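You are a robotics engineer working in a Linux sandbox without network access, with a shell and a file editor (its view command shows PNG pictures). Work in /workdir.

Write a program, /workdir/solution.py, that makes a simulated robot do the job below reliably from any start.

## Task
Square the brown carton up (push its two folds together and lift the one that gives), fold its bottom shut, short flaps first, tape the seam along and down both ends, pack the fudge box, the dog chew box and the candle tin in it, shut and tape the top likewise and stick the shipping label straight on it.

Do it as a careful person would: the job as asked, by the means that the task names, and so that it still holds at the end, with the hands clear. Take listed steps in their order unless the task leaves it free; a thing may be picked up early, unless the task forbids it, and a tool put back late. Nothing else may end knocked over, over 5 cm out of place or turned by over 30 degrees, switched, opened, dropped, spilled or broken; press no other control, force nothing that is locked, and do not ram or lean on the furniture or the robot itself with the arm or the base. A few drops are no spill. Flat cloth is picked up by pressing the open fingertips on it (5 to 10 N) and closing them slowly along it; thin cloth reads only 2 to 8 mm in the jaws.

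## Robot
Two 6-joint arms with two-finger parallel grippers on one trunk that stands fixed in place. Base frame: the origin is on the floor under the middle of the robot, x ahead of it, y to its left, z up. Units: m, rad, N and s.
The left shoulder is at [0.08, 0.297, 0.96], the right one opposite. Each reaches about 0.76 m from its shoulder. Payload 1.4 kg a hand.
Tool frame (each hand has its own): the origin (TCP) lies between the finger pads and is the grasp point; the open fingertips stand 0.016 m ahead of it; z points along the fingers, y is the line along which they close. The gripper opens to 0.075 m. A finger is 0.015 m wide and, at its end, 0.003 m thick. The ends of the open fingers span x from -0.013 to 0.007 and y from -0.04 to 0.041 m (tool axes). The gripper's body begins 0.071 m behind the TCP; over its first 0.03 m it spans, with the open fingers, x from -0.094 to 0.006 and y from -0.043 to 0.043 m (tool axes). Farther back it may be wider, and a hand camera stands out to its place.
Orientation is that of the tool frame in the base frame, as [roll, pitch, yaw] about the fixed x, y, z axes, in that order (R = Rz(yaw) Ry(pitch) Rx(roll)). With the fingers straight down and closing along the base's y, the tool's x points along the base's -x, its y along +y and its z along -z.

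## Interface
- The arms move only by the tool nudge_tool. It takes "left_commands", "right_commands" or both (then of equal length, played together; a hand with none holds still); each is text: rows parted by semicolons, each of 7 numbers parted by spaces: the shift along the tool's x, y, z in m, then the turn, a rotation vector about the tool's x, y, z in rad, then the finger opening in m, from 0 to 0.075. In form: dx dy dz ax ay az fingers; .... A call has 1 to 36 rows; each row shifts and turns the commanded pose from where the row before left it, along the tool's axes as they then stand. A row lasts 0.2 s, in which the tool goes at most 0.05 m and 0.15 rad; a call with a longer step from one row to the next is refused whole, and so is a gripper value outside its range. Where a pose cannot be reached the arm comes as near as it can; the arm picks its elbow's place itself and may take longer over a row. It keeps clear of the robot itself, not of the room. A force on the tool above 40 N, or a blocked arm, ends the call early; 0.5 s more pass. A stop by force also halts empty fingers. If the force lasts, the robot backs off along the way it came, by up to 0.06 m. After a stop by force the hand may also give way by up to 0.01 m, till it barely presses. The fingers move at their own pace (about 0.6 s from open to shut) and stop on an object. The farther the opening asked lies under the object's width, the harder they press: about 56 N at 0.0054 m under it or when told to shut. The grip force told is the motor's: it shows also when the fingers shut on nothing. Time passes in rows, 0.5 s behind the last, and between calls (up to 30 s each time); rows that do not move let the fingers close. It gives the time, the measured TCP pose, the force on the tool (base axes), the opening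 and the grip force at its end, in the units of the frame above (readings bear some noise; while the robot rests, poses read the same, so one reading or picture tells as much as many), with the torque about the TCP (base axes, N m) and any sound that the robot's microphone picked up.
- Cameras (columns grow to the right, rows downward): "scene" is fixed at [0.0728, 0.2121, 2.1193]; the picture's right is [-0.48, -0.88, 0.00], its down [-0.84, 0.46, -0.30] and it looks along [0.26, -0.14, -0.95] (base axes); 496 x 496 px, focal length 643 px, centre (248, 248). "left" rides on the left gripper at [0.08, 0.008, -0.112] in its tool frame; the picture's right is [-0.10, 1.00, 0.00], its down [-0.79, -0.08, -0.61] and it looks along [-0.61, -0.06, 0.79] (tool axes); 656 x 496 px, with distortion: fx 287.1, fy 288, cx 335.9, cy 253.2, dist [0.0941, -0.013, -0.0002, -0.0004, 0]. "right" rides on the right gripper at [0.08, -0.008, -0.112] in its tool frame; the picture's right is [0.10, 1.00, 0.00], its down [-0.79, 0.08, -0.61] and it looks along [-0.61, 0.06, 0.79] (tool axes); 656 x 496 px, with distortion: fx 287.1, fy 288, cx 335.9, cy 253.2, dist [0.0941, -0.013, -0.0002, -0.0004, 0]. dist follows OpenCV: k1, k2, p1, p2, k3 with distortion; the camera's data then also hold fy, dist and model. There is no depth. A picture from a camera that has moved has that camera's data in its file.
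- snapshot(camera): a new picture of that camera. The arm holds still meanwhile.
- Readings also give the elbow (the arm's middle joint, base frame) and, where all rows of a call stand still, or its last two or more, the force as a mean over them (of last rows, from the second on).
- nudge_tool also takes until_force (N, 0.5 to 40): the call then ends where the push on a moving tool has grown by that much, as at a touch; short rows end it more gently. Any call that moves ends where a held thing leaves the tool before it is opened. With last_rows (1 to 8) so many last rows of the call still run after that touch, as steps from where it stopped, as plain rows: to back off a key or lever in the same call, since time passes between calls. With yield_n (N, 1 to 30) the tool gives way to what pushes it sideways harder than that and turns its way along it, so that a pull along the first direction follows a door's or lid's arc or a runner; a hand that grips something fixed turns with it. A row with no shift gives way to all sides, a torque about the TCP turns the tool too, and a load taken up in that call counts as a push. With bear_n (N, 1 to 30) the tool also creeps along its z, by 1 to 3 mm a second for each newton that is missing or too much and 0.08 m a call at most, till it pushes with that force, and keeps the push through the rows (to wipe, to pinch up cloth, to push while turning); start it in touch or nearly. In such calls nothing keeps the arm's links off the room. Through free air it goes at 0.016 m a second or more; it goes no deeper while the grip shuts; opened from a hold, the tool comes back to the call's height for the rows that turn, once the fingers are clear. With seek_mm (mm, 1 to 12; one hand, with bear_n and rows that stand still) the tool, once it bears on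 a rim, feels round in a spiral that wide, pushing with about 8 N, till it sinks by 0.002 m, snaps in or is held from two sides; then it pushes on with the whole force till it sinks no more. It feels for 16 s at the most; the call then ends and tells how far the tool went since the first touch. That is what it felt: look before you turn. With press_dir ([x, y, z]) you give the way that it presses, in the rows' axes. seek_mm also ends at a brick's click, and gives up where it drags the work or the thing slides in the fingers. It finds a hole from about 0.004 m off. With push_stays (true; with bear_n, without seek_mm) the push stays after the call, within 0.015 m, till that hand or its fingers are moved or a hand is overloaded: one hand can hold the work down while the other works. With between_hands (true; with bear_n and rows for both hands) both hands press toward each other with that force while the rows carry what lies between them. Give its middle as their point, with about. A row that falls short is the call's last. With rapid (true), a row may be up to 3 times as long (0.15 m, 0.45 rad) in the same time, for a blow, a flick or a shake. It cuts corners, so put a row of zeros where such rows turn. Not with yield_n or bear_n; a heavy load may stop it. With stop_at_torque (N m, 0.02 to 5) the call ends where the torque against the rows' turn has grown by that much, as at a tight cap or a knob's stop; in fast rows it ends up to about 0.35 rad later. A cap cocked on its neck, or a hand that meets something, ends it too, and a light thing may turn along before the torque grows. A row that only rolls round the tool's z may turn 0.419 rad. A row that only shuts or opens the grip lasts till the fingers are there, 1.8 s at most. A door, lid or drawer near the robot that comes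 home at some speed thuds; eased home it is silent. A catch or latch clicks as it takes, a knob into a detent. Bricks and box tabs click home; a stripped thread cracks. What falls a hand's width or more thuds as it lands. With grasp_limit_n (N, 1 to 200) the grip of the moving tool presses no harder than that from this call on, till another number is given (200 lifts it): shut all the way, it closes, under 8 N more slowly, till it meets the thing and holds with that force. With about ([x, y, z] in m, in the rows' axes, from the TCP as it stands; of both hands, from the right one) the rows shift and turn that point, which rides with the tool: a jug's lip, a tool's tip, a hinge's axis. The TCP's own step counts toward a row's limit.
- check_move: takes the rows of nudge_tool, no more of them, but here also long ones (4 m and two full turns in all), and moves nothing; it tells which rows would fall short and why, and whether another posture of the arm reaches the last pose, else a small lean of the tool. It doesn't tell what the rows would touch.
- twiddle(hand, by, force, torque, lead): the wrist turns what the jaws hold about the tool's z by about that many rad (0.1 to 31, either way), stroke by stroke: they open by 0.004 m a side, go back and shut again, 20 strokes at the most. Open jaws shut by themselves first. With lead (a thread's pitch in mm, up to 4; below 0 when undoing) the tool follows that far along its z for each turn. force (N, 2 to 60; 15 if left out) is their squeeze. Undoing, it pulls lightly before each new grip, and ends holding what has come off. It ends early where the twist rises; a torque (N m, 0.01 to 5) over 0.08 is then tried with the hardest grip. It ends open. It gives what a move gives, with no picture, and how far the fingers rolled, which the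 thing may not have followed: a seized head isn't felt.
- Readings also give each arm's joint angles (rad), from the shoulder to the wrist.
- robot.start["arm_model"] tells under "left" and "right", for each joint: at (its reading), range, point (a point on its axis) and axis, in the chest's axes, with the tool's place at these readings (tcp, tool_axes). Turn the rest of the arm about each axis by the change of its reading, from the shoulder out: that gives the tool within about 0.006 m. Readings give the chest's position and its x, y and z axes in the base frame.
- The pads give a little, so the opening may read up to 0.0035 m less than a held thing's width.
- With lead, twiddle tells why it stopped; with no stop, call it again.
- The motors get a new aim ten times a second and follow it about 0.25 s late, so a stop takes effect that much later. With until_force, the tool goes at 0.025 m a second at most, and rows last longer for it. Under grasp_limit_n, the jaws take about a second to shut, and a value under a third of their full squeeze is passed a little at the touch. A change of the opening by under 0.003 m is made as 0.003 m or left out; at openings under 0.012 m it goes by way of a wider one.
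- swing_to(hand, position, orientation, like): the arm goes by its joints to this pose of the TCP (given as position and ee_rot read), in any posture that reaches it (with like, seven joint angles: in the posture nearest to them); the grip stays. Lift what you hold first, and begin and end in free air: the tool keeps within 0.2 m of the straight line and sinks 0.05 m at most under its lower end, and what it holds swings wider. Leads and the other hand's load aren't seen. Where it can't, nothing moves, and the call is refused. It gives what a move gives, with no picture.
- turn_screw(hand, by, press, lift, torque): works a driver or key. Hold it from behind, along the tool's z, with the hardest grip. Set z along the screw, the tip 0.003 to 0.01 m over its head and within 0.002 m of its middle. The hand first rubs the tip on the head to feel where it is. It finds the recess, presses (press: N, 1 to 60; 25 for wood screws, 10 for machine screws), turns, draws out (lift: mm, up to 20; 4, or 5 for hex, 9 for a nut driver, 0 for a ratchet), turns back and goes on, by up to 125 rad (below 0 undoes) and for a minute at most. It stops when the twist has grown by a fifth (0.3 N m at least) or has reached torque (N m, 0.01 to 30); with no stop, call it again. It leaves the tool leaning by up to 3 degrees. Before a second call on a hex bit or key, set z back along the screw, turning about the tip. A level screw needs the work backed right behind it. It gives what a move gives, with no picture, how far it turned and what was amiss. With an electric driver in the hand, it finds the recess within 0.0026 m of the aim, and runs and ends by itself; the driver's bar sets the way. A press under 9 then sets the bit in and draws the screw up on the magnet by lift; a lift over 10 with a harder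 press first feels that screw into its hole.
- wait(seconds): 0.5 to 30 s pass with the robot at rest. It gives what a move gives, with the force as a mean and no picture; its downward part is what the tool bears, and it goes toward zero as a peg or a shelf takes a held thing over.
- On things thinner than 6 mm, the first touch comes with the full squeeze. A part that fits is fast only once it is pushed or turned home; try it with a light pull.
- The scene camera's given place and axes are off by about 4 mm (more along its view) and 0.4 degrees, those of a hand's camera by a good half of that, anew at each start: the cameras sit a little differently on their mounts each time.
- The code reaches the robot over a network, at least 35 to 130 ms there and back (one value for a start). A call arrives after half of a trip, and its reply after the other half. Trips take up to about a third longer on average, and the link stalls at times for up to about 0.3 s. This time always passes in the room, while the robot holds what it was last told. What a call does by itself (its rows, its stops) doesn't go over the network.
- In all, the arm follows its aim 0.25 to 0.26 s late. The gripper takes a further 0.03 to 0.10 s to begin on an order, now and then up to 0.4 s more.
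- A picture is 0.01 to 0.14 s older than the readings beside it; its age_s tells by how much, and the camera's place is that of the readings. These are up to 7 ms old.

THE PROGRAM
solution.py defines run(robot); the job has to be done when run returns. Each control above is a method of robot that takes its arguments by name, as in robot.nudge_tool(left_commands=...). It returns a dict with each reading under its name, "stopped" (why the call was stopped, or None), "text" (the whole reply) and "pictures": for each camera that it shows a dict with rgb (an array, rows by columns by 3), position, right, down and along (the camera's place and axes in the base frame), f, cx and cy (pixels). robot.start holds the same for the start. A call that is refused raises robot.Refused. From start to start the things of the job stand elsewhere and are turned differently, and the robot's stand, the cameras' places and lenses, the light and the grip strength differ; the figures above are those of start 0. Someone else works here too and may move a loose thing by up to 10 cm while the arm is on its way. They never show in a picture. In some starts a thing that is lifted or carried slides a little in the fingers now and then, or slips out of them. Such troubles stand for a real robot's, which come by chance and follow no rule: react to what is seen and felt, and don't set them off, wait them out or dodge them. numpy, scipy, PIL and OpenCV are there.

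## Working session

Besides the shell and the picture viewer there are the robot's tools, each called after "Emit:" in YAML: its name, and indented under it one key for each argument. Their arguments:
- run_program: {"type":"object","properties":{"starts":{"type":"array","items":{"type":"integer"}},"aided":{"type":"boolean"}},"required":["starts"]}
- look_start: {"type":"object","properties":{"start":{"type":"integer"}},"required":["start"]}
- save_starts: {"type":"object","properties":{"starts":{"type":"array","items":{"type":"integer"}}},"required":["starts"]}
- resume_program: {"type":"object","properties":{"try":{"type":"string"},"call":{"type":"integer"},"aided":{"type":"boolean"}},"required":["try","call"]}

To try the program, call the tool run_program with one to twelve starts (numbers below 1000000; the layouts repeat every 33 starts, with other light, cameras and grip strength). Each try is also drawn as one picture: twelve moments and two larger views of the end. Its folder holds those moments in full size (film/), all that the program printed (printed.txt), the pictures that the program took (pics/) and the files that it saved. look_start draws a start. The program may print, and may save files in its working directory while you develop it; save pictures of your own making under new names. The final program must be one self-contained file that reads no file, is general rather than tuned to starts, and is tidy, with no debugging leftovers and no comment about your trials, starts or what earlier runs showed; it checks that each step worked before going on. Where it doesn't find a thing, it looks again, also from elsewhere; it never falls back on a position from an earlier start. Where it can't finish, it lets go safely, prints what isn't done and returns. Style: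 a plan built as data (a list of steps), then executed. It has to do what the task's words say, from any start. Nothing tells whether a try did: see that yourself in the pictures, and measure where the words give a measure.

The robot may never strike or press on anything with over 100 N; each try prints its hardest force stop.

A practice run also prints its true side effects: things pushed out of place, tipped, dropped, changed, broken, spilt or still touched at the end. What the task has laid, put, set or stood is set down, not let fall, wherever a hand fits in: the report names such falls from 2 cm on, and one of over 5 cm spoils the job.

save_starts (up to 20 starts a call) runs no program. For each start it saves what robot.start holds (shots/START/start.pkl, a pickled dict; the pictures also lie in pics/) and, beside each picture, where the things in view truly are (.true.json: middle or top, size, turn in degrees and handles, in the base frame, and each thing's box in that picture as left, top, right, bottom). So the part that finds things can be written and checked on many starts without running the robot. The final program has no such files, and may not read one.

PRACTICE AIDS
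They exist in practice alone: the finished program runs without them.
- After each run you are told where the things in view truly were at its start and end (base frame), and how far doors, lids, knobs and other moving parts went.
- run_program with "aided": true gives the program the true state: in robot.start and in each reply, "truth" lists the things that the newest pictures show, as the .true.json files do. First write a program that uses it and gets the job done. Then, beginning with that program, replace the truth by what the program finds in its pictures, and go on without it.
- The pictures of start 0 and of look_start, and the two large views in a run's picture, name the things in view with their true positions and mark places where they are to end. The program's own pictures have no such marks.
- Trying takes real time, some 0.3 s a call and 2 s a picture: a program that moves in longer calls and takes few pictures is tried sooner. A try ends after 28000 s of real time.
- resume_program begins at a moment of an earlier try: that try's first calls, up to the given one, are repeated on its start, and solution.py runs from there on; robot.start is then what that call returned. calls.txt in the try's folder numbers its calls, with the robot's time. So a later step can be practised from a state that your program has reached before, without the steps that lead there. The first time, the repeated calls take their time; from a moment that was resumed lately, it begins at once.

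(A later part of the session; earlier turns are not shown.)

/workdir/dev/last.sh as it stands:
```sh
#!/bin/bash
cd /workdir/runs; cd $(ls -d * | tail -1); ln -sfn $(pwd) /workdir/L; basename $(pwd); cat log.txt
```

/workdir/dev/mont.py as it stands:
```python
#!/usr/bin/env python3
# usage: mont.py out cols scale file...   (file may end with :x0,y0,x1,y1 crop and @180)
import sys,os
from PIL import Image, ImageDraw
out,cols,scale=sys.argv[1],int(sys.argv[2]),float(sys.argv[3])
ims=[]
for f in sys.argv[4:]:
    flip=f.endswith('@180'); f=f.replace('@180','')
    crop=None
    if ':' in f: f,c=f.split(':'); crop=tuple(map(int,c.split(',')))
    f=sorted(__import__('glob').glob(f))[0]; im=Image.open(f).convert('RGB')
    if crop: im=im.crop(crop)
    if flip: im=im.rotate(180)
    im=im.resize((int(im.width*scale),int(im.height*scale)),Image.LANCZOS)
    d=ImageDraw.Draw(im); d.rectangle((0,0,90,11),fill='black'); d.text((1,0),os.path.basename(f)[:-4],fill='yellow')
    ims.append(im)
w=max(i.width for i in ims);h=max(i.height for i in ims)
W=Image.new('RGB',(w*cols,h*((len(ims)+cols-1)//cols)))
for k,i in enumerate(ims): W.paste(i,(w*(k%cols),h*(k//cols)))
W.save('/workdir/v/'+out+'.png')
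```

```bash
/workdir/dev/last.sh | cut -c1-220 | grep -v "extra {'heard"; cd /workdir; rm v/a.png; python3 dev/mont.py a 3 .85 $(ls L/0*_*.png | tail -n 3)
```

```text
063_start11
resumed 380.2 380.2 0,0,0,0,0,0
== long2
15 28
pre t383 C[454,-58,800 y-82 t90] G[436,-497,777 y45 t0] bt=0 ft=0 lt=59 rt=60 W=90 |l 268,22,902 e0,2,0 r0,0,0 F-1,1,0 w40.0 |r 420,-137,912 e2,2,3 r0,0,0 F0,0,0 w0.0
pressed t385 lt=91 rt=94 |l 272,13,867 e9,-11,17 r-4,-3,-1 F0,1,4 w15.0 |r 420,-130,860 e2,4,8 r1,-1,0 F0,0,3 w0.0
pinched t386 C[457,-57,802 y-82 t90] lt=88 |l 269,11,866 e7,-12,16 r-4,-2,-1 F0,0,3 w3.0
near t389 C[459,-58,800 y-82 t90] bt=44 lt=92 |l 282,13,866 e5,-7,18 r-5,-2,-1 F-4,2,7 w4.0
far t402 C[458,-58,802 y-82 t91] bt=28 ft=80 lt=90 rt=89 |l 276,11,867 e4,-9,15 r-4,-1,-2 F1,1,6 w3.2 |r 409,-165,863 e7,2,12 r2,3,0 F2,-1,10 w3.0
again t405 C[456,-55,801 y-83 t90] bt=18 ft=50 lt=87 rt=87 |l 282,20,906 e-5,-1,-3 r0,1,-1 F0,-1,-1 w40.0
both t409 C[466,-65,802 y-85 t89] bt=74 ft=53 lt=89 rt=89 |l 331,26,867 e4,-1,14 r-3,-9,0 F-5,3,12 w3.0 |r 425,-166,894 e8,0,-1 r0,0,-1 F3,0,1 w2.7
free t413 C[468,-66,800 y-85 t90] bt=37 ft=38 lt=86 rt=86
CKPT long2 call 183
== turn2
squeeze t420 C[467,-65,801 y-85 t90] L[545,260,823 y-90 t0] |l 432,60,828 e17,22,-10 r4,-3,2 F4,5,-1 w60.5 |r 319,-196,831 e-13,-13,-15 r-4,4,-3 F-3,-5,-1 w60.0
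slid t423 C[490,-25,800 y-37 t90] |l 381,32,827 e-10,26,-23 r5,4,3 F1,4,-1 w60.5 |r 475,-224,830 e5,-21,-7 r-5,-1,-1 F-2,-4,0 w60.0
  lean right 498,-277,962 0mm 3deg
off t426
CKPT turn2 call 188
== gun2
grip t438 G[433,-494,777 y47 t0] |r 409,-549,769 e1,2,1 r0,0,0 F0,0,1 w21.7
upright t448 G[428,-396,1018 y134 t88]
CKPT gun2 call 195
== hold2
held t454 C[481,-28,800 y-33 t90] G[428,-395,1018 y133 t88] bt=90 ft=88 lt=90 rt=90 |l 378,-48,868 e35,-36,59 r-9,-9,0 F-2,2,16 w54.5
CKPT hold2 call 199
== wall2
pre (s-168 z-51 x0 th-20) (s-165 z-47 x0 th-22) F(-0.2 0.7 -0.0) t458 C[481,-29,800 y-33 t90] G[645,-253,920 y140 t91]
press (s-138 z-52 x5 th-19) (s-138 z-48 x4 th-20) F(-4.9 0.9 3.1) t460 heard=rip G[623,-233,921 y138 t92]
up (s-137 z-39 x5 th-19) (s-139 z-36 x6 th-20) F(-4.6 -0.1 4.8) t462 heard=rip G[624,-232,934 y138 t92]
up (s-137 z-15 x7 th-17) (s-138 z-12 x7 th-18) F(-4.5 0.4 5.2) t463 heard=rip G[621,-228,960 y137 t92]
up (s-79 z13 x0 th-23) (s-78 z17 x-1 th-24) F(-0.8 1.4 1.5) t465 heard=rip G[584,-199,980 y145 t91]
edge (s-81 z8 x-3 th-18) (s-76 z13 x-3 th-20) F(0.8 2.2 1.2) t466 G[574,-194,984 y147 t90]
on (s-93 z9 x-2 th-3) (s-88 z13 x-1 th-4) F(1.0 5.0 -0.7) t468 heard=rip G[554,-184,1004 y145 t90]
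on (s-55 z11 x3 th6) (s-50 z14 x3 th4) F(-0.4 3.3 2.2) t471 heard=rip G[508,-146,1012 y-28 t91]
CKPT wall2 call 207
== tape2
side t476 G[508,-145,1012 y-28 t91] |l 452,-3,869 e28,-28,58 r-10,-9,-2 F-2,1,12 w0.0
top (s78 z14 x1 th38) (s81 z14 x1 th38) F(-0.3 5.4 -0.2) t484 heard=rip, rip, rip, rip, rip G[334,-17,1009 y-36 t90]
CKPT tape2 call 211
== end2
top (s140 z-5 x-8 th46) (s143 z-7 x-4 th46) F(-0.4 -0.9 0.1) t487 heard=rip G[268,30,979 y-38 t87]
edge (s128 z-4 x-1 th49) (s135 z-6 x4 th49) F(4.1 0.1 0.4) t489 G[271,33,976 y-36 t89]
down (s128 z-29 x0 th49) (s137 z-32 x4 th49) F(4.4 0.8 0.1) t490 G[271,34,951 y-36 t90]
down (s129 z-54 x1 th49) (s135 z-56 x4 th49) F(4.3 0.9 0.5) t492 G[271,33,926 y-36 t90]
cut (s129 z-55 x1 th40) (s137 z-58 x5 th39) F(2.4 -0.1 1.4) t494 heard=snap G[288,21,935 y-36 t89]
cut (s131 z-50 x9 th30) (s140 z-51 x11 th30) F(2.0 -1.1 3.5) t495 C[482,-29,800 y-33 t90] G[307,10,948 y-32 t91]
off (s168 z52 x-6 th11) (s177 z51 x-6 th10) F(-0.2 -1.1 -0.0) t499 G[313,-5,1052 y-45 t88]
away (s-195 z53 x1 th-5) (s-186 z57 x1 th-7) F(0.1 0.2 -0.8) t504 G[640,-245,1045 y140 t90]
CKPT end2 call 222
```

View /workdir/v/a.png

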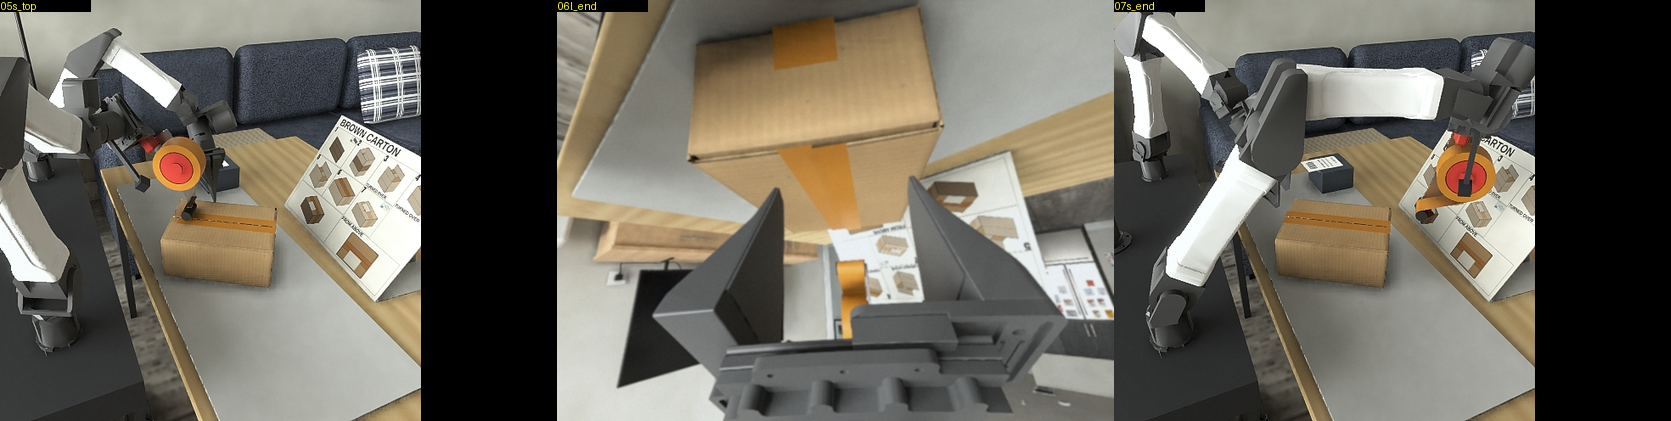

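```bash
cd /workdir; ls; wc -l dev/*.py
```

```text
L
__pycache__
dev
pics
runs
shots
solution.py
start0
v
   11 dev/_main.py
  128 dev/dbg.py
   54 dev/e1.py
   23 dev/e10.py
   12 dev/e11.py
   20 dev/e12.py
   49 dev/e13.py
   37 dev/e14.py
   27 dev/e2.py
   32 dev/e3.py
   29 dev/e4.py
   23 dev/e5.py
   17 dev/e6.py
   37 dev/e7.py
   37 dev/e8.py
   22 dev/e9.py
   81 dev/geo.py
   89 dev/kin.py
   20 dev/mont.py
  340 dev/p1.py
  204 dev/p1_053.py
  107 dev/rig.py
   11 dev/t0.py
   15 dev/t1.py
   27 dev/t10.py
   40 dev/t11.py
   23 dev/t12.py
   14 dev/t13.py
   20 dev/t14.py
   24 dev/t2.py
   16 dev/t3.py
   17 dev/t4.py
   16 dev/t5.py
   19 dev/t6.py
   15 dev/t7.py
   24 dev/t8.py
   15 dev/t9.py
 1695 total
```

```bash
cd /workdir/dev; cat kin.py rig.py dbg.py go.sh last.sh
```

```text
import numpy as np
from scipy.spatial.transform import Rotation as Rot

def unit(v):
    v = np.asarray(v, float)
    return v / np.linalg.norm(v)

def rot(axis, angle):
    x, y, z = unit(axis)
    c, s = np.cos(angle), np.sin(angle)
    k = 1 - c
    return np.array([[c + x*x*k, x*y*k - z*s, x*z*k + y*s],
                     [y*x*k + z*s, c + y*y*k, y*z*k - x*s],
                     [z*x*k - y*s, z*y*k + x*s, c + z*z*k]])

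def rotvec(R):
    return Rot.from_matrix(R).as_rotvec()

def pose(p, R=None):
    T = np.eye(4)
    T[:3, 3] = p
    if R is not None:
        T[:3, :3] = R
    return T

def axes(z, x=None, y=None):
    """Tool orientation from the fingers' direction and a hint for the x or the y axis."""
    z = unit(z)
    if x is not None:
        y = unit(np.cross(z, x))
    x = unit(np.cross(y, z))
    return np.column_stack([x, np.cross(z, x), z])

JOINTS = (0, 1, 3, 4, 5, 6)

class Arm:
    def __init__(self, start, hand):
        m = start["arm_model"][hand]
        chest = np.array(start["chest position"])
        self.at = np.array([m["at"][j] for j in JOINTS])
        self.lo, self.hi = np.array([m["range"][j] for j in JOINTS]).T
        self.points = np.array([m["point"][j] for j in JOINTS]) + chest
        self.dirs = np.array([unit(m["axis"][j]) for j in JOINTS])
        self.home = pose(np.array(m["tcp"]) + chest, Rot.from_matrix(np.array(m["tool_axes"]).T).as_matrix())

    def chain(self, q):
        R, t = np.eye(3), np.zeros(3)
        pts, dirs = [], []
        for p, a, d in zip(self.points, self.dirs, q - self.at):
            pts.append(R @ p + t)
            dirs.append(R @ a)
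            Q = rot(a, d)
            t = t + R @ (p - Q @ p)
            R = R @ Q
        return pose(t, R) @ self.home, np.array(pts), np.array(dirs)

    def fk(self, q):
        return self.chain(q)[0]

    def jac(self, q):
        T, pts, dirs = self.chain(q)
        return T, np.vstack([np.cross(dirs, T[:3, 3] - pts).T, dirs.T])

    def ik(self, T, q, margin=0.0, iters=40, lever=0.25):
        """Joint angles for a pose; lever weighs a radian of turn against a metre of shift."""
        lo, hi = self.lo + margin, self.hi - margin
        q = np.clip(q, lo, hi)
        w = np.array([1, 1, 1, lever, lever, lever])
        for _ in range(iters):
            F, J = self.jac(q)
            e = np.r_[T[:3, 3] - F[:3, 3], rotvec(T[:3, :3] @ F[:3, :3].T)] * w
            if np.linalg.norm(e) < 5e-5:
                break
            J = J * w[:, None]
            for _ in range(2):
                dq = np.linalg.solve(J.T @ J + 2e-5 * np.eye(6), J.T @ e)
                J[:, ((q <= lo) & (dq < 0)) | ((q >= hi) & (dq > 0))] = 0
            if np.abs(dq).max() < 1e-4:
                break
            q = np.clip(q + dq * min(1, 0.4 / np.abs(dq).max()), lo, hi)
        return q, float(np.linalg.norm(e))

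    def nearest(self, T, q):
        """The pose itself if it is in reach, else the same place with the tool leaning."""
        q, miss = self.ik(T, q, margin=0.02)
        if miss < 3e-4:
            return T, q
        q, _ = self.ik(T, q, margin=0.02, lever=0.02)
        return self.fk(q), q
from kin import *
HANDS = ("left", "right")
OPEN = 0.075
STIFFNESS = np.array([80, 80, 80, 20, 10, 10.])

def between(A, B, s):
    R = A[:3, :3] @ Rot.from_rotvec(s * rotvec(A[:3, :3].T @ B[:3, :3])).as_matrix()
    return pose(A[:3, 3] + s * (B[:3, 3] - A[:3, 3]), R)

def gap(A, B):
    return np.linalg.norm(B[:3, 3] - A[:3, 3]), np.linalg.norm(rotvec(A[:3, :3].T @ B[:3, :3]))

def shifted(T, d):
    return pose(T[:3, 3] + d, T[:3, :3])

class Rig:
    def __init__(self, robot):
        self.robot = robot
        self.last = robot.start
        self.arm = {h: Arm(robot.start, h) for h in HANDS}
        self.cmd = {h: self.at(h) for h in HANDS}
        self.grip = {h: OPEN for h in HANDS}

    def at(self, hand):
        r = self.last
        return pose(r[hand + "_position"], Rot.from_euler("xyz", r[hand + "_ee_rot"]).as_matrix())

    def joints(self, hand):
        return np.array(self.last[hand + "_joint angles"])[list(JOINTS)]

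    def width(self, hand):
        return self.last[hand + "_width"]

    def force(self, hand):
        return np.array(self.last.get(hand + "_mean force", self.last[hand + "_contact_force"]))

    def move(self, step=0.035, turn=0.13, grip=None, rest=0, **kw):
        paths = {h: kw.pop(h) for h in HANDS if h in kw}
        paths = {h: list(p) if isinstance(p, list) else [p] for h, p in paths.items()}
        self.grip.update(grip or {})
        rows = {h: [] for h in paths}
        prev = {h: self.cmd[h] for h in paths}
        for k in range(len(next(iter(paths.values())))):
            gaps = [gap(prev[h], paths[h][k]) for h in paths]
            n = int(np.ceil(max(1, *[max(d / step, a / turn) for d, a in gaps]) - 1e-9))
            for h in paths:
                rows[h] += [between(prev[h], paths[h][k], (i + 1) / n) for i in range(n)]
                prev[h] = paths[h][k]
        for h in paths:
            rows[h] += [prev[h]] * rest
        for h in paths:
            q = self.joints(h)
            for i, T in enumerate(rows[h]):
                rows[h][i], q = self.arm[h].nearest(T, q)
            self.note(h, paths[h][-1], rows[h][-1])
        prev, fine = dict(self.cmd), {h: [] for h in paths}
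        for k in range(len(next(iter(rows.values())))):
            n = int(max(max(d / 0.048, a / 0.145) for d, a in (gap(prev[h], rows[h][k]) for h in paths))) + 1
            for h in paths:
                fine[h] += [between(prev[h], rows[h][k], (i + 1) / n) for i in range(n)]
                prev[h] = rows[h][k]
        rows = fine
        total = len(next(iter(rows.values())))
        size = int(np.ceil(total / np.ceil(total / 36)))
        for k in range(0, total, size):
            text = {}
            for h in paths:
                lines = []
                for T in rows[h][k:k + size]:
                    D = np.linalg.inv(self.cmd[h]) @ T
                    lines.append(" ".join("%.6f" % v for v in (*D[:3, 3], *rotvec(D[:3, :3]), self.grip[h])))
                    self.cmd[h] = T
                text[h + "_commands"] = ";".join(lines)
            self.last = self.robot.nudge_tool(**text, **kw)
            why = self.last["stopped"] or next((v for k, v in self.last.items() if "out of reach" in k), None)
            if why:
                for h in paths:
                    self.cmd[h] = self.at(h)
                return why

    def braced(self, hand, T, *loads):
        """The pose to command so that the soft arm rests at T under these (point, force) loads."""
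        arm = self.arm[hand]
        T, q = arm.nearest(T, self.joints(hand))
        F, J = arm.jac(q)
        w = sum(np.r_[f, np.cross(p - T[:3, 3], f)] for p, f in loads)
        return arm.fk(q - J.T @ w / STIFFNESS)

    def strain(self, hand):
        """Joint torques that the room puts on the arm, from how far it lies off its command."""
        arm = self.arm[hand]
        q, _ = arm.ik(self.at(hand), self.joints(hand))
        return (q - arm.ik(self.cmd[hand], q)[0]) * STIFFNESS, q

    def note(self, *a):
        pass

    def jaws(self, **kw):
        grip = {h: kw.pop(h) for h in HANDS if h in kw}
        return self.move(grip=grip, **{h: self.cmd[h] for h in grip}, **kw)

    def wait(self, seconds):
        self.last = self.robot.wait(seconds=seconds)

    def snap(self, camera):
        self.shot = self.robot.snapshot(camera=camera)
        return self.shot["pictures"][camera]
from rig import *
import pickle, os, json, cv2
np.set_printoptions(precision=4, suppress=True, linewidth=170)
_log = open('log.txt', 'w')
def log(*a):
    print(*a, file=_log, flush=True)
_n = [0]
TRUTH = {}
def upd(r):
    for t in r.get('truth', []) or []:
        TRUTH[t['name']] = t
    return {t['name']: t for t in r.get('truth', []) or []}
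def pic(g, cam, tag):
    p = g.snap(cam)
    _n[0] += 1
    name = '%02d%s_%s' % (_n[0], cam[0], tag)
    cv2.imwrite(name + '.png', p['rgb'][..., ::-1])
    pickle.dump(dict(pic=p, truth=g.shot.get('truth'), last={k: v for k, v in g.last.items() if k not in ('pictures', 'truth')}), open(name + '.pkl', 'wb'))
    upd(g.shot)
    return p
_prev = {}
def ints(v, k=1):
    return ','.join('%d' % round(x * k) for x in v)
def state(g, tag, hands=HANDS):
    T = upd(g.last)
    s = '%s t%.0f' % (tag, g.last['clock'])
    if g.last.get('stopped'): s += ' STOP(' + str(g.last['stopped'])[8:60] + ')'
    for k in g.last:
        if 'sound' in k or 'heard' in k or 'micro' in k: s += ' %s=%s' % (k, g.last[k])
    def changed(key, text):
        if _prev.get(key) != text:
            _prev[key] = text
            return ' ' + key + text
        return ''
    for key, n in (('C', 'brown carton'), ('G', 'red tape gun'), ('L', 'shipping label'), ('Fu', 'fudge box'), ('Do', 'dog chew box'), ('Ti', 'candle tin')):
        c = T.get(n)
        if c: s += changed(key, '[%s y%.0f t%s]' % (ints(c['centre'], 1000), c.get('yaw'), c.get('tilt')))
    for n, t in sorted(T.items(), key=lambda a: a[0].split()[::-1]):
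        if 'now' in t and 'back wall' not in n:
            w = n.split()[2:]
            s += changed(''.join(x[0] for x in w[:2]) if len(w) == 3 else 'W', '=%d' % round(t['now']))
    for h in hands:
        M, C = g.at(h), g.cmd[h]
        s += ' |%s %s e%s r%s F%s w%.1f' % (h[0], ints(M[:3, 3], 1000), ints(M[:3, 3] - C[:3, 3], 1000), ints(np.degrees(rotvec(M[:3, :3] @ C[:3, :3].T))), ints(g.force(h)), g.width(h) * 1000)
    log(s)
def tip(p, R, ahead=0.016):
    return pose(np.asarray(p, float) - R[:, 2] * ahead, R)
D2R = np.pi / 180
DOWN = axes([0, 0, -1], y=[0, 1, 0])
BOARD = 0.748

import glob
UP = np.array([0, 0, 1.])
class Proxy:
    def __init__(self, robot):
        self.r = robot; self.Refused = robot.Refused; self.start = dict(robot.start); self.n = 0
    def __getattr__(self, name):
        f = getattr(self.r, name)
        def call(**kw):
            self.n += 1
            return f(**kw)
        return call
def key(r):
    return (round(r['clock'], 1), tuple(r['left_position']), tuple(r['right_position']))
CK = {}
def ckpt(g, name, **v):
    CK[name] = dict(clock=g.last['clock'], pos=np.r_[g.last['left_position'], g.last['right_position']], cmd=dict(g.cmd), grip=dict(g.grip), v=v, n=g.robot.n, truth=dict(TRUTH))
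    pickle.dump(CK, open('ck.pkl', 'wb'))
    log('CKPT', name, 'call', g.robot.n)
def begin(robot, run=None, name=None):
    robot = Proxy(robot)
    if 'arm_model' not in robot.start or run:
        s0 = pickle.load(open('/workdir/shots/0/start.pkl', 'rb'))
        robot.start['arm_model'] = s0['arm_model']; robot.start['chest position'] = s0['chest position']
    g = Rig(robot)
    v = {}
    if run:
        c = pickle.load(open(glob.glob('/workdir/runs/%s*/ck.pkl' % run)[0], 'rb'))[name]
        g.cmd, g.grip, v, robot.n = c['cmd'], c['grip'], c['v'], c['n']
        TRUTH.update(c['truth'])
        log('resumed', g.last['clock'], c['clock'], ints(np.r_[g.last['left_position'], g.last['right_position']] - c['pos'], 1000))
    upd(robot.start)
    return g, v
class Abort(Exception): pass
_move = Rig.move
def _checked(self, **kw):
    why = _move(self, **kw)
    if why and not any(k in kw for k in ('until_force', 'stop_at_torque')):
        state(self, 'ABORT ' + str(why)[:150]); pic(self, 'scene', 'abort'); raise Abort()
    return why
Rig.move = _checked
def _note(self, h, A, B):
    d, a = gap(A, B)
    if d > .002 or a > .03: log('  lean', h, ints(A[:3, 3], 1000), '%.0fmm %.0fdeg' % (d * 1000, np.degrees(a)))
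Rig.note = _note

def aim(eye, target, xh=(0, 0, -1)):
    """tool pose whose camera at eye sees target in the free upper part of the picture"""
    eye = np.array(eye, float)
    R = axes(np.array(target) - eye, x=xh) @ rot([0, 1, 0], 14 * D2R)
    return pose(eye - R @ [0.08, 0, -0.112], R)
def settle(g, h, T, n=2):
    for _ in range(n):
        M, C = g.at(h), g.cmd[h]
        g.move(**{h: pose(C[:3, 3] + T[:3, 3] - M[:3, 3], T[:3, :3] @ M[:3, :3].T @ C[:3, :3])}, rest=1)
    C = g.cmd[h]
    dp, dR = C[:3, 3] - T[:3, 3], C[:3, :3] @ T[:3, :3].T
    return lambda X: pose(X[:3, 3] + dp, dR @ X[:3, :3])
_known = set(['stopped', 'text', 'clock', 'chest position', 'chest axes', 'truth', 'pictures'] + [h + k for h in HANDS for k in ('_position', '_ee_rot', '_contact_force', '_mean force', '_moment', '_width', '_gripper_force', '_joint angles', '_elbow', " joints allow a turn about the tool's z of")])
_getattr = Proxy.__getattr__
def _noisy(self, name):
    f = _getattr(self, name)
    def call(**kw):
        r = f(**kw)
        if name in ('nudge_tool', 'wait', 'swing_to'):
            ex = {k: v for k, v in r.items() if k not in _known}
            if ex: log('  extra', str(ex)[:330])
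        return r
    return call
Proxy.__getattr__ = _noisy
DATA=[]
_move2 = Rig.move
def _rec(self, **kw):
    why = _move2(self, **kw)
    DATA.append(dict(cmd=dict(self.cmd), last={k: v for k, v in self.last.items() if k not in ('pictures', 'truth', 'text')}))
    pickle.dump(DATA, open('data.pkl', 'wb'))
    return why
Rig.move = _rec
#!/bin/bash
# go.sh file.py RUN FROM TO : build a dev program that runs stages FROM..TO
cd /workdir/dev
python3 - "$@" <<'P'
import sys,pickle,glob
f,run,a,b=sys.argv[1:5]
open('_main.py','w').write('''
def run(robot):
    names=[s.__name__ for s in STAGES]; a=names.index(%r)
    g,v=begin(robot,%r,names[a-1]) if a else begin(robot)
    for s in STAGES[a:names.index(%r)+1]:
        log('==',s.__name__)
        try: s(g,v)
        except Abort: return
        except Exception:
            import traceback; log(traceback.format_exc()[-600:]); return
        ckpt(g,s.__name__,**v)
'''%(a,run,b))
if run!='-':
    d=glob.glob('/workdir/runs/%s*'%run)[0]
    print(d.split('/')[-1],{k:c['n'] for k,c in pickle.load(open(d+'/ck.pkl','rb')).items()})
P
./build.sh kin.py rig.py dbg.py $(grep -q "^from p1" $1 && echo p1.py) $1 _main.py
#!/bin/bash
cd /workdir/runs; cd $(ls -d * | tail -1); ln -sfn $(pwd) /workdir/L; basename $(pwd); cat log.txt
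```

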